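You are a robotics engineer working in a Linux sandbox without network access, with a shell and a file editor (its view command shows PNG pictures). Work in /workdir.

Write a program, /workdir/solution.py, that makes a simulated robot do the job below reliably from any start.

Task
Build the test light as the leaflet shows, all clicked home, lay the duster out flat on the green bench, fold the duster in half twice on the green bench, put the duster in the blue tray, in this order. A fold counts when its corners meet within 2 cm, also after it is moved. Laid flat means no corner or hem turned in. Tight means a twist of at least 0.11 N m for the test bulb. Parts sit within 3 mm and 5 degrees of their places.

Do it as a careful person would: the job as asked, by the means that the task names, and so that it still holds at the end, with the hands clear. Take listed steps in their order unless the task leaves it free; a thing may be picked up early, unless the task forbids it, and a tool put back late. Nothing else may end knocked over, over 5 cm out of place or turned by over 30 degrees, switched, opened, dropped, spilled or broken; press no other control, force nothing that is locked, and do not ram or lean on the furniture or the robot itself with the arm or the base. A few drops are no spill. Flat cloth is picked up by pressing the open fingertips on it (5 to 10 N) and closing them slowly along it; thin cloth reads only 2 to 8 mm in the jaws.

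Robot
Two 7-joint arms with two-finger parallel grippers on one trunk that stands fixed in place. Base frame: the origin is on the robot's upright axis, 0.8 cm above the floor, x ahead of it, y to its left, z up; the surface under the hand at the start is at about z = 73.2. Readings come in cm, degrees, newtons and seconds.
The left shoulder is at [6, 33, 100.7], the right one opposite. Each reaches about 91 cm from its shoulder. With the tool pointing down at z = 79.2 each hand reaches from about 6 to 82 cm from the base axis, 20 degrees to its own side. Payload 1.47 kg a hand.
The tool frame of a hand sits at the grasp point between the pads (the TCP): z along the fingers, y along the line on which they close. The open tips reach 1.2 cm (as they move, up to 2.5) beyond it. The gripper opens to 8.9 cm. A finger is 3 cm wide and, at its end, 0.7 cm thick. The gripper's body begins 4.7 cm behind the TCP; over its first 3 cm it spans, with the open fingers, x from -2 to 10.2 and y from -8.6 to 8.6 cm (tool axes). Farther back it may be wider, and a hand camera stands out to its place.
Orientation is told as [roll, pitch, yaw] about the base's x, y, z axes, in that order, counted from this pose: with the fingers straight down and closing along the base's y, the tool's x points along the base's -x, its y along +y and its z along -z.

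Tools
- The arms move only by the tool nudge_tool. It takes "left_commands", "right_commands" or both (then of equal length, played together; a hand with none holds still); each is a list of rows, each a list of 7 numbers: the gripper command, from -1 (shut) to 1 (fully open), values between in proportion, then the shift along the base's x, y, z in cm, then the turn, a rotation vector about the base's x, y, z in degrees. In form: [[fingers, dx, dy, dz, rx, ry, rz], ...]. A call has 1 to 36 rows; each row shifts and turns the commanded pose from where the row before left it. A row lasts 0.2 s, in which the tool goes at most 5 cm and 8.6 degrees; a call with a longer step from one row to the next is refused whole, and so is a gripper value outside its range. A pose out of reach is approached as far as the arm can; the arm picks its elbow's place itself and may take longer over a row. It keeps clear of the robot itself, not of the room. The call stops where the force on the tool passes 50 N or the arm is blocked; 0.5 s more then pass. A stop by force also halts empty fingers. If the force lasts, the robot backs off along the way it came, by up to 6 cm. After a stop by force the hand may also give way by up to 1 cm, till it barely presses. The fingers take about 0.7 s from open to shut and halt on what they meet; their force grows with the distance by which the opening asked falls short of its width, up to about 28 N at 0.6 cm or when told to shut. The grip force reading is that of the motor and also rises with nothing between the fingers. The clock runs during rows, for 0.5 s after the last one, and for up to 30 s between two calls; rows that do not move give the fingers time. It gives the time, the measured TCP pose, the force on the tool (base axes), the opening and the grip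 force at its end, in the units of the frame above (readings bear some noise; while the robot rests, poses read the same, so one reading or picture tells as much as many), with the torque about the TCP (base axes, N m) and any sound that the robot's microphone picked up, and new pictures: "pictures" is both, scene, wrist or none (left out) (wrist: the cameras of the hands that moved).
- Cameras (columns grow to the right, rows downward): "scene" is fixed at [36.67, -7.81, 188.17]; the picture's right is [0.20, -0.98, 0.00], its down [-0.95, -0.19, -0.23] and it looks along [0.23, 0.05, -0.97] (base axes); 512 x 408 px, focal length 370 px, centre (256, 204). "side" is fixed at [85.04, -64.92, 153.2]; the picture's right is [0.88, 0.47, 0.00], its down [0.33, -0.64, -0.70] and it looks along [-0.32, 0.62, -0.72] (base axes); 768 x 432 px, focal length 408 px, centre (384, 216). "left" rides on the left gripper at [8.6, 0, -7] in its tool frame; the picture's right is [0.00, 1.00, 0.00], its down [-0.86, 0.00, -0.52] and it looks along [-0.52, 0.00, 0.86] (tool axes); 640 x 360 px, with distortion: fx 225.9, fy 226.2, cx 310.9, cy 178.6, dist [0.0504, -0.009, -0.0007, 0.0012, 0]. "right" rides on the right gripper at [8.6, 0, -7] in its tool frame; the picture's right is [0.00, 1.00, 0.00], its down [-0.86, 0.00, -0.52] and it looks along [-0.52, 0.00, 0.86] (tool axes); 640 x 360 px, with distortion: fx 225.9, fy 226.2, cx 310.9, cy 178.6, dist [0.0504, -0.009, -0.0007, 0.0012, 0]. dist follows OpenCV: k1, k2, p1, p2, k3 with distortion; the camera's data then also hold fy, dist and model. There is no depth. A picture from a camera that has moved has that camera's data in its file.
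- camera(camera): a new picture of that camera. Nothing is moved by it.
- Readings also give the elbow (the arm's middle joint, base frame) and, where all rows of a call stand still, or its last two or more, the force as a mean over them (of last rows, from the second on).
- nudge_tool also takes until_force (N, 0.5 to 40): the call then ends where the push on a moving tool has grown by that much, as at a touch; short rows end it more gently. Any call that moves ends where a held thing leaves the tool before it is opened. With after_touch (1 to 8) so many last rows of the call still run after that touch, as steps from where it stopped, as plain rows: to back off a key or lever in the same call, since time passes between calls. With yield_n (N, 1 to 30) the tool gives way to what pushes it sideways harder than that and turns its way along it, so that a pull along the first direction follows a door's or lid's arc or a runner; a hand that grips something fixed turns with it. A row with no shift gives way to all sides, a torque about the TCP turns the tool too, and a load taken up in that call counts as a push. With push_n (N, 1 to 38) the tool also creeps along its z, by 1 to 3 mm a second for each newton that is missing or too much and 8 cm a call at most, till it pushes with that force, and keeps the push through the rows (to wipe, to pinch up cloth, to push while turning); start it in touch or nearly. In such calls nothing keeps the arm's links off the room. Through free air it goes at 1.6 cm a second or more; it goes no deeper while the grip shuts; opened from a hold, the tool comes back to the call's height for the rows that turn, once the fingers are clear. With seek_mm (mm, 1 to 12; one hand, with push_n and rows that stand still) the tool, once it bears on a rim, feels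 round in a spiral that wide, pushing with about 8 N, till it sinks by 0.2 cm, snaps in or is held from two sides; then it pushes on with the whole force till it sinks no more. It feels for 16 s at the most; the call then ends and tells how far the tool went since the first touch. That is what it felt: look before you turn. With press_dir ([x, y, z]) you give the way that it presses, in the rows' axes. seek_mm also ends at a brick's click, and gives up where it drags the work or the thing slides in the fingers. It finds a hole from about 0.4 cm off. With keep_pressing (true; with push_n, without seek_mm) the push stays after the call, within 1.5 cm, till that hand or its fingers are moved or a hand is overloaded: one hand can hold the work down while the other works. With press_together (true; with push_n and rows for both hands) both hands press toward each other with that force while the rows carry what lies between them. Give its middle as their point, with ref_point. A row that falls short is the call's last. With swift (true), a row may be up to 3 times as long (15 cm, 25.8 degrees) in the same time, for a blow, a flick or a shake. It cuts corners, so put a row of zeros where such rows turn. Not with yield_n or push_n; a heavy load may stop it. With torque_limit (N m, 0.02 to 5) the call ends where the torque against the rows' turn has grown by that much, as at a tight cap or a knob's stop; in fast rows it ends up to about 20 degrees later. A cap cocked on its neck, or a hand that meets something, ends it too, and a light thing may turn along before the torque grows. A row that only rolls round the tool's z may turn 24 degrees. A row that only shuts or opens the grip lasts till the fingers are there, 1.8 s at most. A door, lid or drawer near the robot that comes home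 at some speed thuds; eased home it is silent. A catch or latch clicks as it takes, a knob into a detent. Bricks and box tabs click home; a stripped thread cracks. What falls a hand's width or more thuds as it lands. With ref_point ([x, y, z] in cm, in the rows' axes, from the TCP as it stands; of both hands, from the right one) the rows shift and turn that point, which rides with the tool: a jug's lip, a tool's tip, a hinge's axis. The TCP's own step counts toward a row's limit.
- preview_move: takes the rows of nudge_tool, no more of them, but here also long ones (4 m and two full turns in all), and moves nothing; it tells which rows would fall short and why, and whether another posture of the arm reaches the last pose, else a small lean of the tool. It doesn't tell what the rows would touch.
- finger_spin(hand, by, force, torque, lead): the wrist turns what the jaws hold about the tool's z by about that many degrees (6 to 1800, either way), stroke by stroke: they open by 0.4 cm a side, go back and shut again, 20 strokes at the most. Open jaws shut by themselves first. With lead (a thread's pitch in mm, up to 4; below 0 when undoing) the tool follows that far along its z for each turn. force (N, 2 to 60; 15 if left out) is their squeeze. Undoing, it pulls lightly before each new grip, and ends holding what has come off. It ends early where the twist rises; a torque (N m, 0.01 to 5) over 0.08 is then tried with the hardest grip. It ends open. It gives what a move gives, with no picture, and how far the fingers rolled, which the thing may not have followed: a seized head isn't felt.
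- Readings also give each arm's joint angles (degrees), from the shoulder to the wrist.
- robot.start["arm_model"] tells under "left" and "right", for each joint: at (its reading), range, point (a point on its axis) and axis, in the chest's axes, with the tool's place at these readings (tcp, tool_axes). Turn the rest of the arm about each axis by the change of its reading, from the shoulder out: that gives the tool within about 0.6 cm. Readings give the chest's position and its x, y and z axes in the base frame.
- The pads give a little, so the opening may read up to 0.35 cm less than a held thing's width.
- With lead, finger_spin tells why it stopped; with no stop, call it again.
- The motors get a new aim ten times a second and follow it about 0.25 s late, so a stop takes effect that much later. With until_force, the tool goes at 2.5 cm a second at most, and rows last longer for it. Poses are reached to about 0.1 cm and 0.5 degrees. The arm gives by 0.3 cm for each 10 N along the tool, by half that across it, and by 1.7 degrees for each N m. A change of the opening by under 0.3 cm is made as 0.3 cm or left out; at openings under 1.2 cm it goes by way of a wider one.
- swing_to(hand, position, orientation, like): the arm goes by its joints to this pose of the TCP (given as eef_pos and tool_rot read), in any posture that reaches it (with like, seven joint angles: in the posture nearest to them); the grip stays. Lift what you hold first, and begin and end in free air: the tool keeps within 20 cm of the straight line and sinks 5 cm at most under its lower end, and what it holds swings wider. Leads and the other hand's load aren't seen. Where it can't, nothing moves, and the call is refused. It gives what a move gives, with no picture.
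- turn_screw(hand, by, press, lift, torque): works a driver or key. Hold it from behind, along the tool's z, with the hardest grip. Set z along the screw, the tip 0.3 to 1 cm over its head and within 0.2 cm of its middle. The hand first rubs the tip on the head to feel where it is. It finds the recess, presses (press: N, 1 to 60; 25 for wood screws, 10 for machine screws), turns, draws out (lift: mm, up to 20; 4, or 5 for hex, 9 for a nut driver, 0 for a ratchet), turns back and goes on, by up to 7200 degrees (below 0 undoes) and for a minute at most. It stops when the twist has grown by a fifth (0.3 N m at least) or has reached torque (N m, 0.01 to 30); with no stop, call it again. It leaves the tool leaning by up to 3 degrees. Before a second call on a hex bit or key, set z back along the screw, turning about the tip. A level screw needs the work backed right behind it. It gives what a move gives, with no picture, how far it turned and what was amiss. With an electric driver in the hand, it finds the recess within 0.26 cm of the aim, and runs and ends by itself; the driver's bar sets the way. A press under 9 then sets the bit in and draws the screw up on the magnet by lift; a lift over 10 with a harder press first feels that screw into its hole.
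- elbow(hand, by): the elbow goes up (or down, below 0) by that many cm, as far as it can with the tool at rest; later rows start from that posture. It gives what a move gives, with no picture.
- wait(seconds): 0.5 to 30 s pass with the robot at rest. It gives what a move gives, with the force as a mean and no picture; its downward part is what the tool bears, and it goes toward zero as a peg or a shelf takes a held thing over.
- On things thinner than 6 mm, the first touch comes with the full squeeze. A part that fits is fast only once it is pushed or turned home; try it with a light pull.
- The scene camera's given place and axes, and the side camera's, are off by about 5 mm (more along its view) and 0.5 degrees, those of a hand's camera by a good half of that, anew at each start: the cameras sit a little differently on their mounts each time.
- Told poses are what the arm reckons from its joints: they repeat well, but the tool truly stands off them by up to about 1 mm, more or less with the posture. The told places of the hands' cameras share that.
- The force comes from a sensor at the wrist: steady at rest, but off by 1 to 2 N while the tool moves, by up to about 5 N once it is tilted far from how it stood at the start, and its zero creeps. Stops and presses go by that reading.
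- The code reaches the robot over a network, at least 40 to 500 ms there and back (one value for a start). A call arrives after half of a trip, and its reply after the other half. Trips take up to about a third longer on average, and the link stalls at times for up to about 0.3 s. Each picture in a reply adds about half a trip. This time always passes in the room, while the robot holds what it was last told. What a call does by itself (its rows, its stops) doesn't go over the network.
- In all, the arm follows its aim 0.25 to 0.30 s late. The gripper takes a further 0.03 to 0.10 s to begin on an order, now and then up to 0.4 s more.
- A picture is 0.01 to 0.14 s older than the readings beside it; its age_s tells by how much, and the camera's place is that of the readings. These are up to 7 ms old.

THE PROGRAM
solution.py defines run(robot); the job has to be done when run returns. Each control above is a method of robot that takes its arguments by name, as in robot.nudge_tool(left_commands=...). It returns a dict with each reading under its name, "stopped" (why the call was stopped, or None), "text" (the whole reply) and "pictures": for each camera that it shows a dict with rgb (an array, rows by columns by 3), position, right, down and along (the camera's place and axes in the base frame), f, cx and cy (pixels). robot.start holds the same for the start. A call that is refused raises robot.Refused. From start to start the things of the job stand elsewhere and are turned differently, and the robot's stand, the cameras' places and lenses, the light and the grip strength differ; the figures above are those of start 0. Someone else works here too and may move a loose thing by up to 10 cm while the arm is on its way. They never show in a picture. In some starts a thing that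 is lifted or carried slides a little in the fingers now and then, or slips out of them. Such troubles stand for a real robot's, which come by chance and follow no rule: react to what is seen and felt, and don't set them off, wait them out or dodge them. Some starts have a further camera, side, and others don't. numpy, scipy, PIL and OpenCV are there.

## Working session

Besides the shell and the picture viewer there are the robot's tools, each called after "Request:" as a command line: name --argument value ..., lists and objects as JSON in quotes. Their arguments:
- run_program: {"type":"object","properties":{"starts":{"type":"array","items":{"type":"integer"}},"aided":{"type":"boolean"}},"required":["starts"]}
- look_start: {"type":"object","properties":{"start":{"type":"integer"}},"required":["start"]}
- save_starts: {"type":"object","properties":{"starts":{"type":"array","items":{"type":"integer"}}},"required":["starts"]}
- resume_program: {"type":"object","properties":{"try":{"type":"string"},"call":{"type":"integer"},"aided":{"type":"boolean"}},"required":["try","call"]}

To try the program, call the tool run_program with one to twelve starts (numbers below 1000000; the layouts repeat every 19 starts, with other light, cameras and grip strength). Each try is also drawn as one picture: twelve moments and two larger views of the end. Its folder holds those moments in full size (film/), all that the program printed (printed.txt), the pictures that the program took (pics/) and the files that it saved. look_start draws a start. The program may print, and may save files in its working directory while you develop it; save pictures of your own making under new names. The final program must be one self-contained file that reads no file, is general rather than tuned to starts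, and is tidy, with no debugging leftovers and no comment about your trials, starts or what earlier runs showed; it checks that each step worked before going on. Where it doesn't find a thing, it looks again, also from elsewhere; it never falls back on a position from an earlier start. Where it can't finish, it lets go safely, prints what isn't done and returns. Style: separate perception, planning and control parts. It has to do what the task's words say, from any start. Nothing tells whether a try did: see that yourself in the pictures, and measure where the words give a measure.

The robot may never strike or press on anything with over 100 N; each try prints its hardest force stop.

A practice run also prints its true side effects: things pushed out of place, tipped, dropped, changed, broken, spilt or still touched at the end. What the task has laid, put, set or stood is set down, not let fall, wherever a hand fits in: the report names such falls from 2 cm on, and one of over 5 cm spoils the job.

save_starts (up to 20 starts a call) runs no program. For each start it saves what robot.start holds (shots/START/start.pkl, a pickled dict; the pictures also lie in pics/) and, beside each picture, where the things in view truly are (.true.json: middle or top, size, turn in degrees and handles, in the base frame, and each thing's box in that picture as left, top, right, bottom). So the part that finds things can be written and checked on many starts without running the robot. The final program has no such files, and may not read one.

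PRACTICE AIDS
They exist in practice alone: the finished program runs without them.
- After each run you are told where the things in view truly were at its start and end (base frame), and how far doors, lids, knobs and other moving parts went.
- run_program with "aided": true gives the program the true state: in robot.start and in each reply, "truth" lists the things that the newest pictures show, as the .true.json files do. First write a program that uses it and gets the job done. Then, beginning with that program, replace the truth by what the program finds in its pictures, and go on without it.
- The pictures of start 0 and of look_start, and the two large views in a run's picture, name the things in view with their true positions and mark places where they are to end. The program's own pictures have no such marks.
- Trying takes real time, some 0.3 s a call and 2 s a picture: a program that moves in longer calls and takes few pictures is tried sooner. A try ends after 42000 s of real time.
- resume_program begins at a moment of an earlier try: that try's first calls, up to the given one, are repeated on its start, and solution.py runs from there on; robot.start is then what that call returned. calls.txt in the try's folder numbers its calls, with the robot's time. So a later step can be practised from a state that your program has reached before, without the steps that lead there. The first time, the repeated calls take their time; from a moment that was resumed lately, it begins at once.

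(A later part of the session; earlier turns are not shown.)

```bash
cd /workdir && cut -c1-170 runs/060_start0/log.txt | head -60; echo ......; tail -8 runs/060_start3/log.txt | cut -c1-170; echo; tail -8 runs/060_start4/log.txt | cut -c1-170; cat dev/pv.py
```

```text
  41 cal #27 right [ 0.07  0.11 -0.01] [-0.11 -0.33  0.27]
  60 survey #39 v13 False [('lder', -11, -7), ('bulb', -12, 1), ('itch', -17, -11), ('idge', 16, -6), ('inal', 16, 2), ('neon', -3, 10)]
  70 inspect #45 v15 holder True [-10.55  -6.44   2.  ] t0 y-90 true [-10.55  -6.44   2.01] t0
  70  plan right 0>0 w3.8 o5.6 grip[0.   0.   4.43] to [0.  5.2]
  82  took #52 3.28
  91  over #56 v17 [-0.04 -0.07  2.13] true [0.02 5.08 6.31] t0
  95  set True 1 [-0.03 -0.    0.31] [-0.1  -0.01 -0.2 ]
 121 inspect #77 v22 holder True [0.02 5.23 4.2 ] t0 y-90 true [0.01 5.18 4.41] t0
 128  feel #81 0.20
 135    #85 heard: snap
 135   bear #85 42 [-1.66 -1.93 34.3 ] [-0.11  5.11  8.74]
 139 STATE holder #88 t124
 158 survey #101 v26 False [('ring', -10, 15), ('bulb', -12, 1), ('itch', -17, -11), ('idge', 15, -5), ('inal', 16, 2), ('neon', -3, 10)]
 169 inspect #107 v28 t ring True [-9.86 14.63  0.9 ] t0 y-90 true [-9.91 14.57  0.91] t0
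 169  plan right 0>0 w4.6 o6.4 grip[0.   0.   2.49] to [0.  5.2]
 179  took #114 4.45
 191  over #118 v30 [ 0.01 -0.03  3.7 ] true [0.01 5.18 8.61] t0
 197  set True 1 [-0.04  0.02  0.02] [0.  0.  0.3]
 207 inspect #128 v32 t ring True [-0.03  5.21  5.  ] t2 y4 true [0.01 5.18 4.91] t0
 207 STATE ring #128 t184
 216 inspect #134 v34 t bulb True [-12.11   1.38   1.93] t80 y-66 true [-12.13   1.27   1.91] t80
 216  plan right 45>35 w4.5 o6.3 grip[0.   0.6  6.41] to [0.  5.2]
 229  took #141 4.45
 240  over #146 v36 [ 0.03 -0.05  2.98] true [ 0.01  5.18 11.51] t1
 269    #148 heard: pop
 269  set True 2 [-0.46  0.25  0.23] [ 2.01 -1.45  8.4 ]
 282 inspect #158 v38 t bulb True [0.2  5.33 9.09] t10 y-95 true [0.01 5.18 8.81] t0
 303   bear #168 16 [-0.57 -1.75 16.7 ] [-0.02  5.23 11.2 ]
 335   bear #176 16 [-0.2  -1.32 16.1 ] [-0.04  5.2  11.02]
 366   bear #184 16 [-1.06 -1.98 18.  ] [-0.04  5.22 10.85]
 389   bear #191 21 [-1.48 -1.62 19.4 ] [ 0.03  5.21 10.57]
 406  wring #205 0.00
 415   bear #210 16 [-0.95 -0.77 18.  ] [ 0.1   5.2  10.59]
 427   bear #218 21 [-0.29 -1.43 20.2 ] [ 0.01  5.16 10.71]
 446  wring #233 0.01
 454   bear #238 16 [-0.37 -1.73 15.6 ] [ 0.1   5.25 10.7 ]
 466   bear #246 21 [-1.61 -1.32 20.5 ] [-0.1   5.11 10.72]
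 484  wring #260 0.01
 492   bear #265 16 [-1.15 -1.99 16.9 ] [-0.04  5.13 10.64]
 503   bear #272 21 [-1.37 -1.81 20.3 ] [-0.01  5.23 10.67]
 522  wring #286 0.02
 522 PRINT #286 test bulb: it doesn't get tight; looking again
 531 inspect #295 v40 t bulb True [0.22 5.34 8.44] t10 y-89 true [0.01 5.18 8.11] t0
 551   bear #304 16 [-1.18 -1.59 18.  ] [ 0.    5.21 11.09]
 560   bear #311 21 [-1.37 -1.81 20.4 ] [-0.03  5.19 11.09]
 578  wring #325 0.02
 586   bear #330 16 [-0.79 -1.56 16.  ] [-0.01  5.25 11.16]
 599   bear #338 21 [-1.11 -1.29 20.7 ] [-0.05  5.24 11.11]
 618  wring #353 0.00
 626   bear #358 16 [-0.56 -0.54 16.1 ] [-0.02  5.21 11.14]
 637   bear #365 21 [-1.14 -2.19 20.9 ] [-0.03  5.25 11.1 ]
 654  wring #379 0.02
 662   bear #384 16 [-0.48 -1.64 15.6 ] [ 0.01  5.26 11.12]
 675   bear #393 21 [-0.7  -1.36 19.6 ] [-0.14  5.17 11.09]
 693  wring #407 0.01
 700   bear #412 16 [-0.69 -1.56 16.7 ] [ 0.02  5.19 11.08]
 713   bear #421 21 [-0.79 -1.56 21.  ] [-0.11  5.11 11.09]
 733  wring #436 0.01
 741   bear #441 16 [-1.25 -2.   17.2 ] [ 0.06  5.19 11.07]
 756   bear #450 21 [-0.22 -1.12 19.5 ] [-0.05  5.12 11.11]
......
    x=f(self,*a,**k)
  File "solution.py", line 1258, in fit
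    self.locate(part)
    ~~~~~~~~~~~^^^^^^
  File "solution.py", line 1286, in locate
    raise Failure(f"the {part.name} is nowhere to be seen")
<run_path>.Failure: the skirt ring is nowhere to be seen


    x=f(self,*a,**k)
  File "solution.py", line 1258, in fit
    self.locate(part)
    ~~~~~~~~~~~^^^^^^
  File "solution.py", line 1286, in locate
    raise Failure(f"the {part.name} is nowhere to be seen")
<run_path>.Failure: the skirt ring is nowhere to be seen

import sys,glob; sys.path.insert(0,'dev'); from lib import *; from mont import mont
TN={HOLDER:'bulb holder',RING:'skirt ring',BULB:'test bulb',SWITCH:'switch module',FUSE:'fuse bridge',PROBE:'probe terminal',NEON:'pilot neon'}
def calibrated(s):
    V=[loadv(f) for f in sorted(glob.glob(f'runs/059_start{s}/v/*.pkl'))]
    B,m=calibrate(V[:7],V[0].d['mount'])
    for v in V[7:]: v.tool=inverse(B)@v.tool; v.pose=v.tool@m
    return V,V[0].d['frame']@B
def true_pose(p,T,F):
    t=T[TN[p]]; return p.resting(apply(inverse(F),t['centre']),t['yaw']-bearing(F[:3,0])+(90 if p is FUSE else 0),t['tilt'])
def outline(v,pieces,n=None,size=200,im=None):
    c=np.concatenate(pieces); w=v.window(c,8); n=max(w[2:]); w=(w[0]-(n-w[2])//2,w[1]-(n-w[3])//2,n,n)
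    im=cv2.resize(cut_out(v.rgb[...,::-1].copy() if im is None else im,w),(size,size),interpolation=cv2.INTER_CUBIC)
    m=cv2.resize(v.silhouette(pieces,w),(size,size),interpolation=cv2.INTER_LINEAR)>.5
    cv2.drawContours(im,cv2.findContours(m.astype(np.uint8),cv2.RETR_LIST,cv2.CHAIN_APPROX_NONE)[0],-1,(0,255,255),1); return im
IDX={HOLDER:[7],RING:[8],BULB:[9],SWITCH:[10],FUSE:[11,12,13],PROBE:[14,15,16],NEON:[17,18,19]}
PAL=dict(green=(0,110,0),blue=(255,0,0),red=(0,0,255),yellow=(0,255,255),wood=(0,120,255),brown=(200,0,200),black=(255,255,0),pale=(255,255,255))
def labels(v):
    im=np.zeros(v.rgb.shape); n=np.zeros(v.rgb.shape[:2])
    for k,m in v.colours.items(): im+=m[...,None]*PAL[k]; n+=m
    return (im/np.maximum(n,1)[...,None]).astype(np.uint8)
```

```bash
cd /workdir && sed -n '184,200p' runs/060_start0/calls.txt | cut -c1-260; grep -n "twist\|ft_torque" dev/e3h.py | head; ls runs/060_start0; cat runs/060_start0/printed.txt | head -20 | cut -c1-200
```

```text
184 324.4 s nudge_tool
185 332.6 s nudge_tool
186 333.8 s nudge_tool
187 338.8 s nudge_tool
188 339.9 s wait
189 341.5 s nudge_tool
190 342.7 s nudge_tool
191 343.9 s nudge_tool
192 344.8 s nudge_tool
193 345.6 s nudge_tool
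194 346.4 s nudge_tool
195 347.2 s nudge_tool
196 348.0 s nudge_tool
197 348.8 s nudge_tool
198 349.7 s nudge_tool
199 350.5 s nudge_tool
200 351.3 s nudge_tool
7:        log(tag,r.pose[:3,3],'%.1f'%azimuth_and_lean(r.pose)[0],'F',r.read('wrist_force'),'T',r.read('ft_torque')[2],heard(x),s); return x
calls.txt
film
film.png
holder.state
log.txt
pics
printed.txt
ring.state
solution.py
v
test bulb: it doesn't get tight; looking again
test bulb: it doesn't get tight; looking again
test bulb: it doesn't get tight; looking again
test bulb: it doesn't get tight; looking again
```

```bash
cd /workdir && cat dev/e3h.py | cut -c1-260; ls runs | grep 030; tail -30 runs/030_*/log.txt | cut -c1-200
```

```text
def setup(robot):
    L,l,r,F=rig(robot)
    pos=lambda n:apply(inverse(F),TRUTH[n]['centre'])
    def rep(tag,x,see=False,n='test bulb'):
        s=''
        if see: l.view(); s=f"B {pos(n)[2]:.1f} {TRUTH[n]['yaw']} H {pos('bulb holder')[2]:.1f} {TRUTH['bulb holder']['yaw']} rel {wrap(TRUTH[n]['yaw']-TRUTH['bulb holder']['yaw'])}"
        log(tag,r.pose[:3,3],'%.1f'%azimuth_and_lean(r.pose)[0],'F',r.read('wrist_force'),'T',r.read('ft_torque')[2],heard(x),s); return x
    def rel(d=(0,0,0),a=0,n=1,**o): return r.play([r.row(np.eye(4),pose_of(d,turn(-UP*a)))]*n,**o)
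    return L,l,r,rep,rel
def force(h): return h.frame[:3,:3].T@h.read('wrist_force')
def bear(h,target,xy=None,verbose=False):
    sounds=''
    for i in range(10):
        f=force(h); miss=target-f[2]
        if abs(miss)<2 and length(f[:2])<2: break
        arm=h.pose[:3,3]-h.shoulder; d=length(arm[:2])
        give=(d*UP-arm[2]*unit(arm*[1,1,0]))*d/4.5e4
        step=-give*np.clip(miss,-9,9)+np.r_[f[:2],0]/30
        x=h.play([h.row(np.eye(4),pose_of(step/3))]*3); sounds+=heard(x)
        if verbose: log('   bear',h.pose[:3,3],force(h),heard(x))
    L=h.link; L.reading['text']+='\n'+sounds
    return L.reading
030_start0
  16 turn [-0.06  5.45 10.88] 106.7 F [ 0.  -1.9 16.4] T 0.02  B 8.3 -174.0 H 4.2 143.0 rel 43.0
  20 turn [-0.07  5.49 10.83] 34.5 F [-1.7 -1.4 16.2] T 0.02 heard: pop B 8.2 114.0 H 4.2 143.0 rel -29.0
  24 turn [-0.09  5.49 10.73] -37.6 F [-0.4  0.3 15.7] T 0.02  B 8.2 41.0 H 4.2 142.0 rel -101.0
  28 turn [-0.01  5.54 10.64] -109.3 F [-1.4 -0.4 16.5] T 0.03  B 8.1 -30.0 H 4.2 142.0 rel -172.0
  29    bear [-0.02  5.53 10.65] [1.85 0.83 6.3 ] 
  31    bear [-0.04  5.5  10.65] [1.56 0.61 2.8 ] 
  31 ease [-0.04  5.5  10.65] -109.4 F [1.6 0.5 2.8] T 0.02  
  32 open [-0.11  5.39 10.36] -109.4 F [ 0.  -0.4 -0.3] T 0.01  B 8.1 -31.0 H 4.2 142.0 rel -173.0
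  41 grip [ 0.06  5.51 10.63] 178.4 F [ 0.1 -0.3  0. ] T 0.0  B 8.1 -31.0 H 4.2 142.0 rel -173.0
  46 bear [ 0.03  5.46 10.62] 178.5 F [ 0.2 -0.5 16.9] T -0.01  
  52 turn [-0.03  5.4  10.57] 106.4 F [-1.3 -2.3 17.9] T 0.03  B 8.0 -103.0 H 4.2 142.0 rel 115.0
  56 turn [ 0.    5.47 10.52] 56.8 F [ 0.4 -0.6 -0.4] T -0.01  B 8.0 -152.0 H 4.2 142.0 rel 66.0
  63 bear [-0.04  5.46 10.51] 56.8 F [-0.9 -0.4 21. ] T 0.0  
  65 small [-0.04  5.44 10.5 ] 53.2 F [-1.3 -0.7 21.5] T 0.14  B 8.0 -156.0 H 4.2 139.0 rel 65.0
  67 small [-0.03  5.45 10.5 ] 49.3 F [-1.5 -0.5 21.3] T 0.18  B 8.0 -160.0 H 4.2 136.0 rel 64.0
  69 small [-0.05  5.48 10.5 ] 45.0 F [-1.8 -0.4 21.3] T 0.16  B 8.0 -164.0 H 4.2 133.0 rel 63.0
  71 small [-0.12  5.5  10.5 ] 41.4 F [-1.6 -0.5 21. ] T 0.15  B 8.0 -168.0 H 4.2 131.0 rel 61.0
  73 small [-0.11  5.51 10.5 ] 37.3 F [-1.4 -0.5 21.1] T 0.19  B 7.9 -172.0 H 4.2 128.0 rel 60.0
  75 small [-0.1   5.51 10.5 ] 33.0 F [-0.8 -0.2 21. ] T 0.16  B 7.9 -176.0 H 4.2 124.0 rel 60.0
  77 small [-0.1  5.5 10.5] 29.3 F [-1.6 -0.3 21.3] T 0.17  B 7.9 -180.0 H 4.2 122.0 rel 58.0
  78 small [-0.09  5.49 10.49] 25.2 F [-1.5 -0.2 21.3] T 0.18  B 7.9 176.0 H 4.2 119.0 rel 57.0
  80 small [-0.09  5.49 10.49] 21.4 F [-1.  -0.5 21.2] T 0.17  B 7.9 172.0 H 4.2 116.0 rel 56.0
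  82 small [-0.1   5.51 10.48] 17.2 F [-1.9  0.  21.3] T 0.16  B 7.9 168.0 H 4.2 113.0 rel 55.0
  84 small [-0.12  5.52 10.47] 13.0 F [-1.1 -0.4 21.2] T 0.15  B 7.9 164.0 H 4.2 109.0 rel 55.0
  85 small [-0.12  5.53 10.47] 9.0 F [-1.1 -0.2 21.1] T 0.17  B 7.9 160.0 H 4.2 105.0 rel 55.0
  87    bear [-0.12  5.53 10.47] [ 0.99  1.67 10.3 ] 
  89    bear [-0.13  5.51 10.47] [-0.04  0.6   5.3 ] 
  90    bear [-0.15  5.5  10.48] [-0.48 -0.33  3.6 ] 
  90 ease [-0.15  5.5  10.48] 8.6 F [-0.5 -0.3  3.6] T 0.01  
  92 open [-0.15  5.49 10.48] 8.6 F [ 0.1 -0.5 -0.4] T 0.01  B 7.9 160.0 H 4.2 104.0 rel 56.0
```

```bash
cd /workdir && cat > /tmp/q.py <<'E'
import sys; sys.path.insert(0,'dev'); from pv import *
for s in (0,16):
  last=None
  for f in sorted(glob.glob(f'runs/060_start{s}/v/*.pkl'))[30:]:
    d=pickle.load(open(f,'rb')); T=d['truth']; F=d['frame']
    x=' '.join('%s %s t%d y%d'%(n[:4],apply(inverse(F),T[n]['centre']).round(2),T[n]['tilt'],T[n]['yaw']) for n in ('bulb holder','skirt ring','test bulb'))
    if x!=last: print(s,f[-12:-4],d['call'],x)
    last=x
E
python /tmp/q.py | head -40; sed -n '168,170p;176,178p;210,212p;238,240p;265,267p' runs/060_start0/calls.txt | tr '\n' ';'; grep -v "bear #" runs/060_start16/log.txt | sed -n '18,45p' | cut -c1-150
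```

```text
0 030_ring 125 bulb [0.01 5.18 4.21] t0 y-21 skir [0.01 5.18 4.91] t0 y70 test [-12.13   1.27   1.91] t80 y-150
0 035_held 146 bulb [0.01 5.18 4.21] t0 y-21 skir [0.01 5.18 4.91] t0 y70 test [ 0.01  5.18 11.51] t1 y74
0 036_bulb 155 bulb [0.01 5.18 4.41] t0 y-13 skir [0.01 5.18 5.11] t0 y77 test [0.01 5.18 8.81] t0 y78
0 038_bulb 292 bulb [0.01 5.18 4.41] t0 y75 skir [0.01 5.18 5.11] t0 y166 test [0.01 5.18 8.11] t0 y-171
0 040_bulb 471 bulb [0.01 5.18 4.41] t0 y18 skir [0.01 5.18 5.11] t0 y108 test [0.01 5.18 8.11] t0 y131
0 042_bulb 647 bulb [0.01 5.18 4.41] t0 y-24 skir [0.01 5.18 5.11] t0 y66 test [0.01 5.18 8.11] t0 y89
0 044_bulb 826 bulb [0.01 5.18 4.41] t0 y-13 skir [0.01 5.18 5.11] t0 y78 test [0.01 5.18 8.11] t0 y99
0 047_held 841 bulb [1.02 5.06 7.61] t11 y126 skir [0.82 5.14 8.31] t12 y-142 test [ 0.32  5.1  11.31] t11 y-120
0 048_bulb 849 bulb [-5.79  6.35  3.81] t107 y73 skir [-8.47  5.95  2.91] t104 y-77 test [-9.37  5.89  2.71] t107 y-83
0 066_bulb 906 bulb [-6.27  6.08  4.  ] t107 y73 skir [-8.93  5.6   3.1 ] t104 y-77 test [-9.83  5.5   2.9 ] t107 y-83
0 067_bulb 909 bulb [-5.91  6.18  4.  ] t107 y73 skir [-8.58  5.75  3.1 ] t104 y-77 test [-9.48  5.67  2.9 ] t107 y-83
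0 073_bulb 928 bulb [-5.83  6.32  3.78] t107 y73 skir [-8.51  5.91  2.88] t104 y-77 test [-9.41  5.84  2.68] t107 y-83
16 030_ring 126 bulb [-0.06  5.18  4.18] t0 y-129 skir [0.04 5.16 4.88] t0 y26 test [-8.86  4.78  1.88] t80 y180
16 034_held 146 bulb [-0.06  5.18  4.18] t0 y-129 skir [0.04 5.16 4.88] t0 y26 test [-0.13  5.81 11.28] t4 y-164
16 035_bulb 155 bulb [-0.06  5.18  4.18] t0 y-129 skir [0.04 5.16 4.88] t0 y26 test [-0.06  5.18  8.68] t0 y-163
16 038_held 169 bulb [0.31 3.15 7.38] t20 y36 skir [0.16 3.39 7.98] t20 y-167 test [ 0.03  4.65 11.48] t20 y4
16 039_bulb 177 bulb [-0.82  7.3   4.68] t101 y17 skir [-0.98  8.87  4.48] t91 y-160 test [-1.39 11.62  3.78] t101 y24
16 060_bulb 243 bulb [-0.79  7.33  4.9 ] t101 y17 skir [-0.97  8.9   4.7 ] t91 y-160 test [-1.41 11.65  4.  ] t101 y24
16 061_bulb 246 bulb [-0.67  7.09  4.9 ] t101 y17 skir [-0.82  8.66  4.7 ] t91 y-160 test [-1.21 11.42  4.  ] t101 y24
16 067_bulb 265 bulb [-0.72  7.24  4.75] t101 y17 skir [-0.88  8.81  4.55] t91 y-160 test [-1.27 11.57  3.85] t101 y24
168 271.9 s nudge_tool;169 283.3 s nudge_tool;170 284.6 s nudge_tool;176 298.1 s nudge_tool;177 309.5 s nudge_tool;178 310.7 s nudge_tool;210 363.9 s nudge_tool;211 365.0 s nudge_tool;212 366.2 s nudge_tool;238 395.1 s nudge_tool;239 396.1 s nudge_tool;240 397.4 s nudge_tool;265 425.0 s nudge_tool;266 426.1 s nudge_tool;267 427.3 s nudge_tool; 214 STATE ring #126 t204
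 225 inspect #133 v33 t bulb True [-8.7   4.74  1.93] t80 y118 true [-8.86  4.78  1.88] t80
 228  plan left 37>54 w4.5 o6.3 grip[-0.43  2.04  6.39] to [0.  5.2]
 242  took #141 4.39
 251  over #146 v35 [-0.05  0.03  2.92] true [-0.13  5.81 11.28] t4
 258  set True 2 [ 0.   -0.31  0.45] [-0.   -0.92  0.5 ]
 270 inspect #158 v37 t bulb True [0.23 4.71 8.99] t20 y-107 true [-0.06  5.18  8.68] t0
 270  plan left 20>2 w4.5 o6.3 grip[ 0.03 -0.03  6.6 ] to [0.  5.2]
 282    #165 heard: pop
 282  took #165 4.56
 293  over #169 v39 [-0.01  0.02  2.96] true [ 0.03  4.65 11.48] t20
 298  set True 1 [0.   0.01 0.75] [-0.22 -0.05  1.1 ]
 326 inspect #191 v44 t bulb False [-1.31 11.75  3.94] t104 y-80 true [-1.39 11.62  3.78] t101
 344 survey #203 v48 False [('itch', -11, 23), ('idge', -4, 11), ('inal', 18, 5), ('neon', 17, 12)]
 398 survey #239 v60 True [('itch', -11, 23), ('inal', 18, 5), ('neon', 17, 12)]
 434 cal #262 right [-0.11  0.03 -0.05] [-0.12 -0.1  -0.03]
 445    # 272 swing_to was refused: it found no way there; nothing moved
 445 PRINT #272 Looking the bench over: swing_to was refused: it found no way there; nothing moved
 482 survey #298 v78 True [('itch', -11, 23), ('inal', 19, 5), ('neon', 17, 12)]
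 482 EXC Traceback (most recent call last):
  File "solution.py", line 1605, in run
    if p not in c.scene.fitted: b.fit(p)
                                ~~~~~^^^
  File "solution.py", line 1562, in g
    x=f(self,*a,**k)
  File "solution.py", line 1258, in fit
    self.locate(part)
    ~~~~~~~~~~~^^^^^^
```

```bash
cd /workdir && grep -v "bear #" runs/060_start3/log.txt | head -48 | cut -c1-150; cat > /tmp/q.py <<'E'
import sys; sys.path.insert(0,'dev'); from pv import *
ims=[]
for s,a,b in ((0,9,13),(3,9,13),(4,9,13)):
  V=[loadv(f) for f in sorted(glob.glob(f'runs/060_start{s}/v/*.pkl'))[a:b]]
  d=V[-1].d; P=true_pose(RING,d['truth'],d['frame'])
  f=Finder(RING,V,[p for r in RIMS.values() for p in r]); Q=f.refine(P)
  print(s,P[:3,3],Q[:3,3],f.quality(P),f.quality(Q),[(RING.middle(x).round(1),round(f.quality(x),2)) for x in f.search((-20,-26),(24,32))])
  for v in V:
    ims.append(outline(v,RING.at(Q),size=150)); ims.append(outline(v,RING.at(Q),size=150,im=labels(v)))
cv2.imwrite('/tmp/a.png',np.vstack([np.hstack(ims[i:i+8]) for i in range(0,len(ims),8)]))
E
python /tmp/q.py
```

```text
  39 cal #26 right [ 0.01  0.   -0.01] [-0.22 -0.03  0.03]
  57 survey #38 v13 False [('lder', -9, 19), ('bulb', 4, 12), ('itch', -6, 7), ('idge', -14, -4), ('inal', 15, -18), ('neon', -18, 1)]
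  69 inspect #44 v15 holder True [-9.01 19.19  2.  ] t0 y-90 true [-9.01 19.14  2.01] t0
  69  plan right 8>8 w3.8 o5.6 grip[ 0.14 -0.08  4.42] to [0.  5.2]
  83  took #51 3.4
  90  over #56 v17 [0.   0.03 2.08] true [-0.    5.15  6.31] t0
  94  set True 1 [0.01 0.03 0.08] [0.29 0.14 0.8 ]
 120 inspect #76 v22 holder False [0.1  5.22 4.2 ] t0 y-90 true [-0.    5.15  4.31] t0
 138 survey #88 v26 False [('lder', 0, 5), ('bulb', 3, 12), ('itch', -6, 7), ('idge', -14, -4), ('inal', 15, -18), ('neon', -18, 1)]
 164 inspect #106 v31 holder False [0.04 5.21 4.2 ] t0 y-90 true [-0.    5.15  4.31] t0
 217 survey #142 v43 True [('bulb', 4, 12), ('itch', -6, 7), ('idge', -14, -4), ('inal', 15, -18), ('neon', -18, 1)]
 255 cal #164 left [ 0.02 -0.03  0.08] [ 0.18 -0.4  -0.17]
 309 survey #200 v62 True [('lder', 0, 5), ('bulb', 4, 12), ('itch', -6, 8), ('idge', -14, -4), ('inal', 15, -18), ('neon', -18, 1)]
 339 inspect #218 v67 holder True [0.17 5.28 4.2 ] t0 y-90 true [0.02 5.19 4.22] t0
 348  feel #223 0.08
 353    #226 heard: snap
 357    # 229 nudge_tool STOPPED stopped in row 2 (right hand): the held thing left the tool; the commanded pose is now the measured one
 357 PRINT #229 bulb holder: stopped in row 2 (right hand): the held thing left the tool; the commanded pose is now the measured one; looking again
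 378 inspect #248 v72 holder True [0.06 5.23 4.2 ] t0 y-90 true [-0.01  5.25  4.21] t0
 384  feel #252 -0.02
 391    # 256 nudge_tool STOPPED stopped in row 3 (right hand): the arm was blocked; the commanded pose is now the measured one
 392    # 257 nudge_tool STOPPED stopped in row 1 (right hand): the held thing left the tool; the commanded pose is now the measured one
 399    # 261 nudge_tool STOPPED stopped in row 3 (right hand): the arm was blocked (hand on something outside); the commanded pose is now the measure
 408    # 265 nudge_tool STOPPED stopped in row 3 (right hand): the held thing left the tool; the commanded pose is now the measured one
 409 STATE holder #266 t378
 427 survey #280 v76 False [('bulb', 3, 12), ('itch', -6, 7), ('idge', -14, -4), ('inal', 15, -18), ('neon', -18, 1)]
 478 survey #316 v88 True [('bulb', 4, 12), ('itch', -6, 7), ('idge', -14, -4), ('inal', 15, -18), ('neon', -18, 1)]
 536 survey #353 v100 True [('bulb', 4, 12), ('itch', -6, 7), ('idge', -14, -4), ('inal', 15, -18), ('neon', -18, 1)]
 536 EXC Traceback (most recent call last):
  File "solution.py", line 1605, in run
    if p not in c.scene.fitted: b.fit(p)
                                ~~~~~^^^
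  File "solution.py", line 1562, in g
    x=f(self,*a,**k)
  File "solution.py", line 1258, in fit
    self.locate(part)
    ~~~~~~~~~~~^^^^^^
  File "solution.py", line 1286, in locate
    raise Failure(f"the {part.name} is nowhere to be seen")
<run_path>.Failure: the skirt ring is nowhere to be seen

0 [-9.91 14.57  0.  ] [-9.89 14.67  0.  ] 0.8997042129296492 0.9360367161144219 [(array([-9.9, 14.7,  0.9]), np.float64(0.94))]
3 [-10.17 -11.84   0.  ] [-10.21 -11.85   0.  ] 0.9105801468274867 0.9146389401865918 [(array([-10.2, -11.8,   0.9]), np.float64(0.92)), (array([-4.7,  7.3,  0.9]), np.float64(0.31))]
4 [-15.66 -10.44   0.  ] [-15.69 -10.54   0.  ] 0.920521181481257 0.9286714105745341 []
```

View /tmp/a.png

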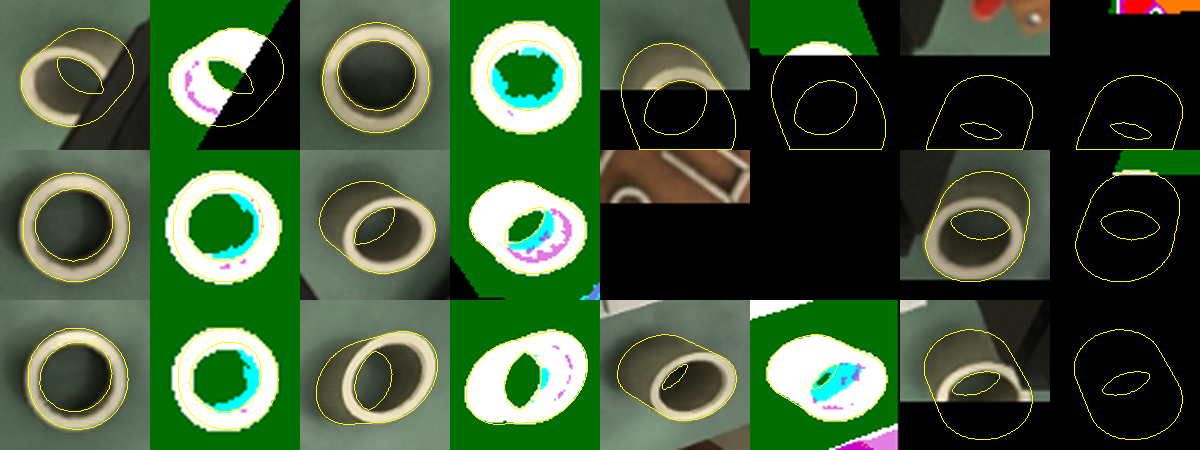

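```bash
cd /workdir && cat > /tmp/q.py <<'E'
import sys; sys.path.insert(0,'dev'); from pv import *
ims=[]
for s,a,b in ((0,9,13),(3,9,13),(4,9,13)):
  V=[loadv(f) for f in sorted(glob.glob(f'runs/060_start{s}/v/*.pkl'))[a:b]]
  d=V[-1].d; P=true_pose(RING,d['truth'],d['frame'])
  st=pickle.load(open(f'runs/060_start{s}/holder.state','rb')); print(st['low'],st['high'])
  self=Finder(RING,V,[p for r in RIMS.values() for p in r]); low,high=np.maximum((-30,-26),st['low']+1),(24,32)
  cell, radius = 0.3, self.part.size.mean() / 2
  places = grid(low, high, cell)
  points = at_height(places, support(places) + self.part.size.min() * 0.6)
  own, counted = (sum(layer[0].sample(layer[k], points) for layer in self.layers) for k in (1, 2))
  share = own / np.maximum(counted, 1)
  blobs = ndimage.gaussian_filter(share, 0.8 * radius / cell) - 1.5 * ndimage.gaussian_filter(share, 2 * radius / cell)
  peaks = (blobs == ndimage.maximum_filter(blobs, int(2 * radius / cell))) & (blobs > -0.03)&(share>-1)&(ndimage.gaussian_filter(share,3)>.1)
  print(P[:2,3],[(p.round().tolist(),round(float(b),2)) for p,b in zip(places[peaks],blobs[peaks])])
  ims.append(cv2.resize((share[::-1,::-1]*255).astype(np.uint8),(400,300)))
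cv2.imwrite('/tmp/a.png',np.hstack(ims))
E
python /tmp/q.py
```

```text
[-24.5 -60. ] [49.5 69.5]
[-9.91 14.57] [([-24.0, -21.0], 0.01), ([-24.0, -15.0], 0.16), ([-24.0, -0.0], 0.25), ([-24.0, 6.0], 0.23), ([-24.0, 17.0], 0.27), ([-24.0, 22.0], 0.25), ([-24.0, 32.0], 0.25), ([-17.0, -10.0], 0.27), ([-13.0, 2.0], 0.38), ([-10.0, 15.0], 0.24), ([-4.0, 3.0], -0.02), ([-3.0, -8.0], 0.06), ([4.0, -8.0], 0.06), ([4.0, 8.0], 0.06), ([5.0, -1.0], 0.02), ([7.0, -20.0], 0.05), ([13.0, 7.0], 0.02), ([16.0, -6.0], 0.06), ([24.0, -15.0], 0.09)]
[-24. -60.] [50.5 69. ]
[-10.17 -11.84] [([-23.0, -21.0], 0.02), ([-23.0, -12.0], 0.05), ([-23.0, -2.0], 0.26), ([-23.0, 5.0], 0.27), ([-23.0, 19.0], 0.18), ([-23.0, 28.0], 0.33), ([-16.0, -20.0], 0.01), ([-10.0, -10.0], 0.19), ([-10.0, 27.0], 0.04), ([-6.0, 7.0], 0.3), ([-2.0, -9.0], 0.02), ([3.0, 12.0], 0.34), ([3.0, -9.0], 0.05), ([7.0, -20.0], 0.08), ([22.0, 32.0], 0.06), ([24.0, 4.0], 0.2), ([24.0, 11.0], 0.22), ([24.0, 19.0], 0.23)]
[-24. -60.] [52. 69.]
[-15.66 -10.44] [([-23.0, -14.0], 0.12), ([-23.0, -6.0], 0.12), ([-23.0, 7.0], 0.25), ([-23.0, 18.0], 0.31), ([-23.0, 30.0], 0.19), ([-16.0, -21.0], -0.03), ([-15.0, -9.0], 0.15), ([-14.0, 2.0], 0.05), ([-12.0, 18.0], 0.03), ([-7.0, -8.0], 0.3), ([-3.0, 9.0], 0.04), ([3.0, 9.0], 0.03), ([4.0, -8.0], 0.04), ([7.0, -20.0], 0.05), ([11.0, 32.0], 0.03), ([12.0, 3.0], 0.03), ([13.0, 18.0], 0.38), ([24.0, 32.0], -0.01), ([24.0, -2.0], 0.18), ([24.0, 2.0], 0.19), ([24.0, 8.0], 0.24), ([24.0, 23.0], 0.21)]
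```

View /tmp/a.png

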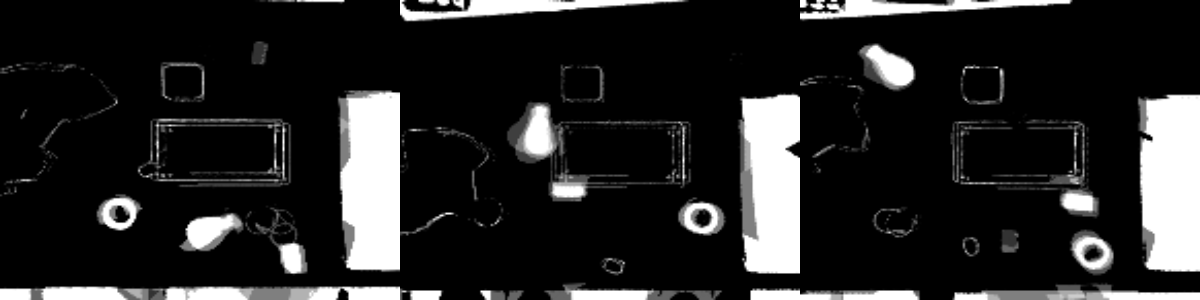

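```bash
cd /workdir && cat > /tmp/q.py <<'E'
import sys; sys.path.insert(0,'dev'); from pv import *
rows=[]
for s,a,b,p in ((3,17,22,HOLDER),(0,17,22,HOLDER),(4,17,22,HOLDER),(16,17,22,HOLDER)):
  V=[loadv(f) for f in sorted(glob.glob(f'runs/060_start{s}/v/*.pkl'))[a:b]]
  P=raised(p.seat,.15); f=Finder(p,V); print(s,f.quality(P),[round(Finder(p,[v]).quality(P),2) for v in V],f.marks(P))
  ims=[]
  for v in V:
    ims.append(outline(v,p.at(P),size=130)); ims.append(outline(v,p.at(P),size=130,im=labels(v)))
  rows.append(np.hstack(ims))
cv2.imwrite('/tmp/a.png',np.vstack(rows))
E
python /tmp/q.py
```

```text
3 0.5282216871974166 [np.float64(0.47), np.float64(0.58), np.float64(0.4), np.float64(0.46), np.float64(0.67)] 1.0
0 0.5857706726060308 [np.float64(0.67), np.float64(0.6), np.float64(0.44), np.float64(0.57), np.float64(0.64)] 1.0
4 0.5440992296671325 [np.float64(0.64), np.float64(0.66), np.float64(0.46), np.float64(0.45), np.float64(0.49)] 1.0
16 0.6116458889408961 [np.float64(0.83), np.float64(0.61), np.float64(0.59), np.float64(0.58), np.float64(0.45)] 1.0
```

View /tmp/a.png

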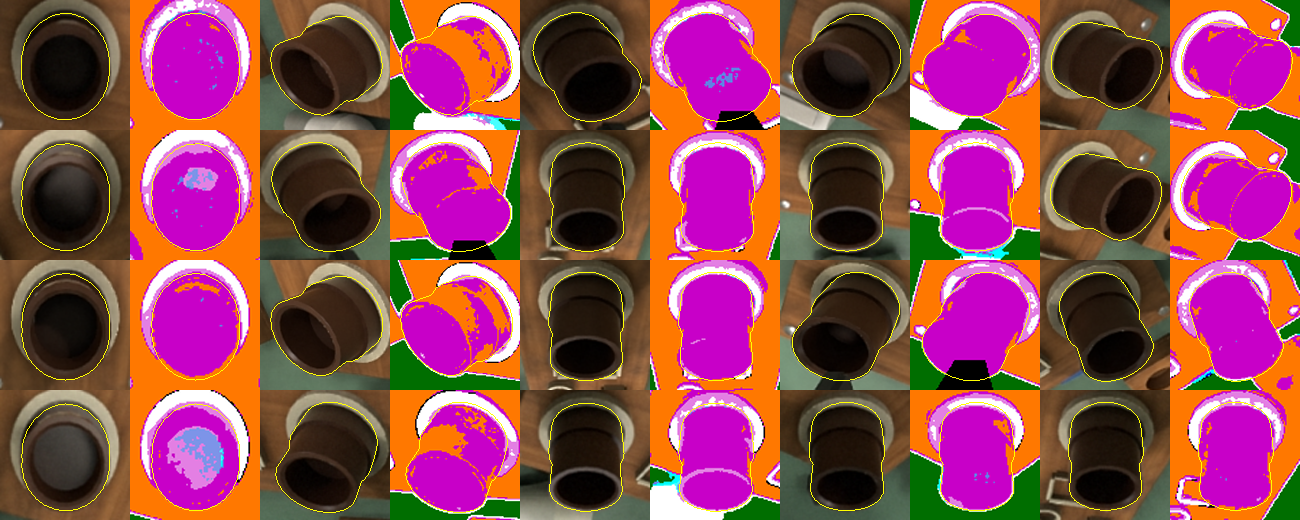

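```bash
cd /workdir && cat > dev/t3.py <<'E'
def run(robot):
  try:
    c=load_state(robot,'/workdir/runs/060_start3/holder.state'); h=c.right; h.asked=1.4
    def rep(t,x): log(t,h.pose[:3,3],h.force,extra(x)[:200])
    h.nudge(UP*.5); h.rest(); P=raised(h.pose,-1); h.touch(P)
    arm=h.pose[:3,3]-h.shoulder; give=(length(arm[:2]) * UP - arm[2] * unit(arm * [1, 1, 0])) * length(arm[:2]) / ARM_STIFFNESS
    log(arm,give)
    for i in range(12):
        x=h.nudge(-give*(9 if i<2 else 3),count=2); rep('step%d'%i,x)
        if x['stopped']: break
    h.nudge(UP*.5); h.rest(); h.touch(P)
    d=(h.frame[:3,:3]@-unit(give)).tolist()
    for n,rows in ((20,8),(38,12),(38,6),(1,10)):
        rep('push%d'%n,h.fingers(*[1.4]*rows,push_n=n,press_dir=d)); rep(' wait',c.link.call('wait',seconds=.5))
  except Exception as e: log('EXC',traceback.format_exc()[-500:])
E
./build.sh dev/trace.py dev/t3.py; cat last.sh
```

```text
#!/bin/bash
rm -f /workdir/view/a.png; d=$(ls -d /workdir/runs/*|tail -1); cut -c1-170 $d/log.txt; tail -1 $d/calls.txt; python /workdir/dev/tops.py $(basename $d|cut -c1-3) ${1:-0.8}
```

Request:
resume_program --try "060_start3" --call 252 --aided true

```text
start 3: the program ran to its end; ended at 389 s after 27 calls; force stops 2, the hardest at 53 N; side effects: wl holder is still touched; picture: runs/061_start3/film.png
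truly, at the start (base frame, cm): skirt ring middle [58.5, -18.9, 75.1], turned 69.0 degrees; bulb holder middle [63.5, 11.7, 76.2], turned -37.0 degrees; test bulb middle [75.1, 2.7, 76.0], turned 40.0 degrees; switch module middle [65.4, -0.3, 75.3], turned 173.0 degrees; fuse bridge middle [55.7, -10.9, 74.9], turned -163.0 degrees; pilot neon middle [52.4, -5.1, 74.9], turned -121.0 degrees; probe terminal middle [82.8, -27.8, 74.9], turned 73.0 degrees; duster middle [67.5, 21.6, 76.1], its own corners [[64.5, 31.3, 74.2], [61.4, 21.5, 74.3], [67.3, 20.0, 77.4], [77.1, 22.6, 74.4]], 27% lying open; green bench top [80.2, -28.3, 74.2], turned -97.0 degrees; blue tray top [74.4, 46.5, 74.6], turned -97.0 degrees; folded beige shorts middle [61.8, -40.7, 76.6], turned -96.0 degrees; solder reel middle [65.3, -38.6, 78.5], turned -97.0 degrees; folded beige shorts middle [59.7, -41.9, 74.9], turned -98.0 degrees; red tape middle [57.8, -46.2, 78.3], turned -97.0 degrees
truly, at the end (base frame, cm): skirt ring middle [58.5, -18.9, 75.1], turned 69.0 degrees; bulb holder middle [70.7, -3.2, 78.4], turned -82.0 degrees; test bulb middle [75.1, 2.7, 76.0], turned 40.0 degrees; switch module middle [65.4, -0.3, 75.3], turned 173.0 degrees; fuse bridge middle [55.7, -10.9, 74.9], turned -163.0 degrees; pilot neon middle [52.4, -5.1, 74.9], turned -121.0 degrees; probe terminal middle [82.8, -27.8, 74.9], turned 73.0 degrees; duster middle [67.5, 21.5, 76.1], its own corners [[64.5, 31.3, 74.2], [61.4, 21.5, 74.3], [67.2, 19.9, 77.3], [77.1, 22.6, 74.4]], 27% lying open; green bench top [80.2, -28.3, 74.2], turned -97.0 degrees; blue tray top [74.4, 46.5, 74.6], turned -97.0 degrees; leaflet middle [103.7, -1.3, 87.4], turned -93.0 degrees; solder reel middle [65.3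, -38.6, 78.5], turned -97.0 degrees; folded beige shorts middle [61.8, -40.7, 76.6], turned -96.0 degrees; folded beige shorts middle [59.7, -41.9, 74.9], turned -98.0 degrees; blue tray middle [74.4, 46.5, 75.6], turned -97.0 degrees; red tape middle [57.8, -46.2, 78.3], turned -97.0 degrees
```

```bash
cd /workdir && ./last.sh
```

```text
 290 [ 60.71  37.67 -17.66] [0.02 0.01 0.11]
 291 step0 [0.14 5.28 8.81] [-1.72 -0.72 10.5 ] 
 292 step1 [0.03 5.23 8.74] [-6.19 -3.7  21.6 ] 
 293 step2 [-0.1   5.14  8.67] [-9.23 -5.19 25.3 ] 
 295 step3 [0.01 5.22 8.7 ] [-9.59 -5.53 30.  ] 
 297 step4 [-0.07  5.16  8.66] [-8.79 -6.24 32.7 ] 
 298 step5 [-0.28  5.06  8.59] [-15.27  -9.27  37.  ] 
 300 step6 [-0.33  5.03  8.55] [-16.46 -10.22  40.  ] 
 301 step7 [-0.35  5.    8.52] [-17.16 -11.02  44.1 ] 
 303    # 12 nudge_tool STOPPED stopped in row 2 (right hand): the force on the tool passed its limit at 53 N (the readings are from after the stop); the commanded pose i
 303 step8 [-0.13  5.11  8.75] [0.87 1.92 4.5 ] stopped in row 2 (right hand): the force on the tool passed its limit at 53 N (the readings are from after the stop)
 309 push20 [-0.34  4.98  8.76] [-6.44 -4.13 22.2 ] 
 310  wait [-0.33  4.98  8.76] [-6.24 -4.11 22.4 ] 
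 312    # 18 nudge_tool STOPPED stopped in row 7 (right hand): the force on the tool passed its limit at 53 N (the readings are from after the stop); the commanded pose i
 312 push38 [-0.61  4.81  8.7 ] [-0.51 -0.77  4.1 ] stopped in row 7 (right hand): the force on the tool passed its limit at 53 N (the readings are from after the stop)
 314  wait [-0.49  4.91  8.83] [-0.04 -0.51  5.4 ] 
 317 push38 [-0.58  4.85  8.38] [-5.13 -4.07 33.9 ] 
 318  wait [-0.58  4.85  8.38] [-5.02 -4.16 33.8 ] 
 321 push1 [-0.58  4.88  8.63] [1.38 0.27 1.6 ] 
 322  wait [-0.59  4.88  8.61] [1.23 0.66 1.9 ] 
279 388.6 s waitTraceback (most recent call last):
  File "/workdir/dev/tops.py", line 9, in <module>
    for r in rows: ims+=r+[np.zeros((352,352,3),np.uint8)]*(-len(r)%n)
                                                            ~~~~~~~^~
ZeroDivisionError: integer modulo by zero
```

```bash
cd /workdir && cat > last.sh <<'E'
#!/bin/bash
d=$(ls -d /workdir/runs/*|tail -1); cut -c1-${1:-150} $d/log.txt; tail -1 $d/calls.txt
E
cat > dev/t3.py <<'E'
def run(robot):
  try:
    c=load_state(robot,'/workdir/runs/060_start0/ring.state'); h=c.right; h.asked=0
    def rep(t,x): h.view(); log(t,h.pose[:3,3],h.force,extra(x)[:60],tr(BULB,h)[5:],tr(HOLDER,h)[5:])
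    h.rest(); P=raised(h.pose,-4); rep('touch',h.move(P,step=.2,until_force=2.5))
    for i in range(9):
        rep('step%d'%i,h.nudge(-UP*.15))
        if h.force[2]>12: break
    rep('open',h.fingers(4.9,5.4,5.4))
  except Exception as e: log('EXC',traceback.format_exc()[-500:])
E
./build.sh dev/trace.py dev/t3.py
```

```text
(no output)
```

Request:
resume_program --try "060_start0" --call 146 --aided true

```text
start 0: the program ran to its end; ended at 230 s after 21 calls; force stops 0; side effects: none; picture: runs/062_start0/film.png
truly, at the start (base frame, cm): skirt ring middle [49.9, 7.2, 74.1], turned -20.0 degrees; bulb holder middle [47.7, -13.7, 75.2], turned -111.0 degrees; test bulb middle [46.7, -5.9, 75.1], turned -150.0 degrees; switch module middle [41.1, -17.2, 74.4], turned -87.0 degrees; fuse bridge middle [73.8, -14.7, 73.9], turned 166.0 degrees; pilot neon middle [56.5, 2.7, 73.9], turned -66.0 degrees; probe terminal middle [74.8, -7.2, 73.9], turned -104.0 degrees; duster middle [63.7, 20.2, 75.1], its own corners [[54.6, 23.7, 73.3], [59.8, 17.1, 73.3], [67.5, 6.4, 74.4], [69.7, 28.3, 73.3]], 32% lying open; green bench top [69.8, -27.5, 73.2], turned -94.0 degrees; blue tray top [60.3, 47.0, 73.6], turned -94.0 degrees; solder reel middle [55.4, -38.4, 77.5], turned -94.0 degrees; folded beige shorts middle [52.0, -40.7, 75.6], turned -93.0 degrees; folded beige shorts middle [50.0, -42.1, 74.0], turned -96.0 degrees; red tape middle [48.3, -46.4, 77.4], turned -94.0 degrees
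truly, at the end (base frame, cm): skirt ring middle [59.1, -2.9, 78.1], turned 70.0 degrees; bulb holder middle [59.1, -2.8, 77.4], turned -21.0 degrees; test bulb middle [59.1, -2.8, 81.9], turned 74.0 degrees; switch module middle [41.1, -17.2, 74.4], turned -87.0 degrees; fuse bridge middle [73.8, -14.7, 73.9], turned 166.0 degrees; pilot neon middle [56.5, 2.7, 73.9], turned -66.0 degrees; probe terminal middle [74.8, -7.2, 73.9], turned -104.0 degrees; duster middle [63.7, 20.2, 75.1], its own corners [[54.6, 23.7, 73.3], [59.8, 17.1, 73.3], [67.5, 6.4, 74.4], [69.7, 28.3, 73.3]], 32% lying open; green bench top [69.8, -27.5, 73.2], turned -94.0 degrees; blue tray top [60.3, 47.0, 73.6], turned -94.0 degrees; blue tray middle [60.3, 47.0, 74.6], turned -94.0 degrees; leaflet middle [93.1, -8.1, 86.5], turned -97.0 degrees; solder reel middle [55.4, -38.4, 77.5], turned -94.0 degrees; folded beige shorts middle [52.0, -40.7, 75.6], turned -93.0 degrees; folded beige shorts middle [50.0, -42.1, 74.0], turned -96.0 degrees
```

```bash
cd /workdir && ./last.sh 200
```

```text
 200    #2 heard: pop
 201 touch [-0.28  5.66 11.27] [-0.19 -0.11  0.5 ] heard: pop | stopped in row 16 (right hand): the force on th [0.01 5.18 8.71] t0 [0.01 5.18 4.21] t0
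 203 step0 [-0.29  5.73 11.26] [-0.22 -1.02  2.5 ]  [0.   5.28 8.71] t0 [0.01 5.18 4.21] t0
 205 step1 [-0.28  5.73 11.26] [-1.08 -1.59  5.9 ]  [0.   5.28 8.71] t0 [0.   5.28 4.21] t0
 207 step2 [-0.27  5.74 11.26] [-1.95 -2.05  7.7 ]  [0.   5.28 8.71] t0 [0.   5.28 4.21] t0
 209 step3 [-0.26  5.74 11.26] [-3.09 -2.94 10.9 ]  [0.   5.28 8.71] t0 [0.   5.28 4.21] t0
 211 step4 [-0.27  5.74 11.26] [-1.72 -2.53 11.9 ]  [0.   5.28 8.71] t0 [0.   5.28 4.21] t0
 213 step5 [-0.25  5.75 11.26] [-5.4  -4.21 16.  ]  [0.   5.28 8.71] t0 [0.   5.28 4.21] t0
 216    #16 heard: snap
 217 open [-0.3   5.77 11.24] [-0.18 -0.21  0.2 ] heard: snap [0.   5.28 8.71] t0 [0.   5.28 4.21] t0
167 230.2 s camera
```

```bash
cd /workdir && cat > /tmp/q.py <<'E'
import sys; sys.path.insert(0,'dev'); from pv import *
ims=[]
for s in (0,3,4,16,7):
  d=pickle.load(open(f'shots/{s}/start.pkl','rb')); F=true_frame(shot_truth(s))
  class R: start=d
  L=Link(R); V=[]
  for side in ('left','right'):
    h=Hand(L,side); p=d['pictures'][side]; V.append(View(p,View.told_pose(p),h.pose,8.88))
  p=d['pictures']['scene']; V.append(View(p,View.told_pose(p)))
  frame, share = find_board(V, (15, -65), (100, 65), USUAL_BENCH_HEIGHT + np.arange(-3, 4), range(-45, 46, 3), 0.5)
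  for v in V:
    v.pose=inverse(F)@v.pose
    if v.tool is not None: v.tool=inverse(F)@v.tool
  E=inverse(F)@frame
  print(s,E[:3,3],bearing(E[:3,0]).round(1),bench_extent(V),bench_extent(V[2:]))
E
python /tmp/q.py
```

```text
0 [ 0.37  0.2  -0.2 ] -2.0 (array([-22.5, -60. ]), array([49., 68.])) (array([-21.5, -60. ]), array([49., 68.]))
3 [-1.15  0.78  0.8 ] -2.0 (array([-23.5, -60. ]), array([49., 69.])) (array([-23.5, -60. ]), array([46., 69.]))
4 [ 0.33 -0.21 -1.2 ] -0.0 (array([-22.5, -60. ]), array([48.5, 68.5])) (array([-22.5, -60. ]), array([48.5, 68.5]))
16 [-0.14 -0.07 -0.2 ] 0.0 (array([-23.5, -60. ]), array([49.5, 67.5])) (array([-23.5, -19. ]), array([46.5, 54. ]))
7 [ 0.44  0.14 -0.6 ] -2.0 (array([-22.5, -60. ]), array([48.5, 68. ])) (array([-22.5, -26.5]), array([48.5, 68. ]))
```

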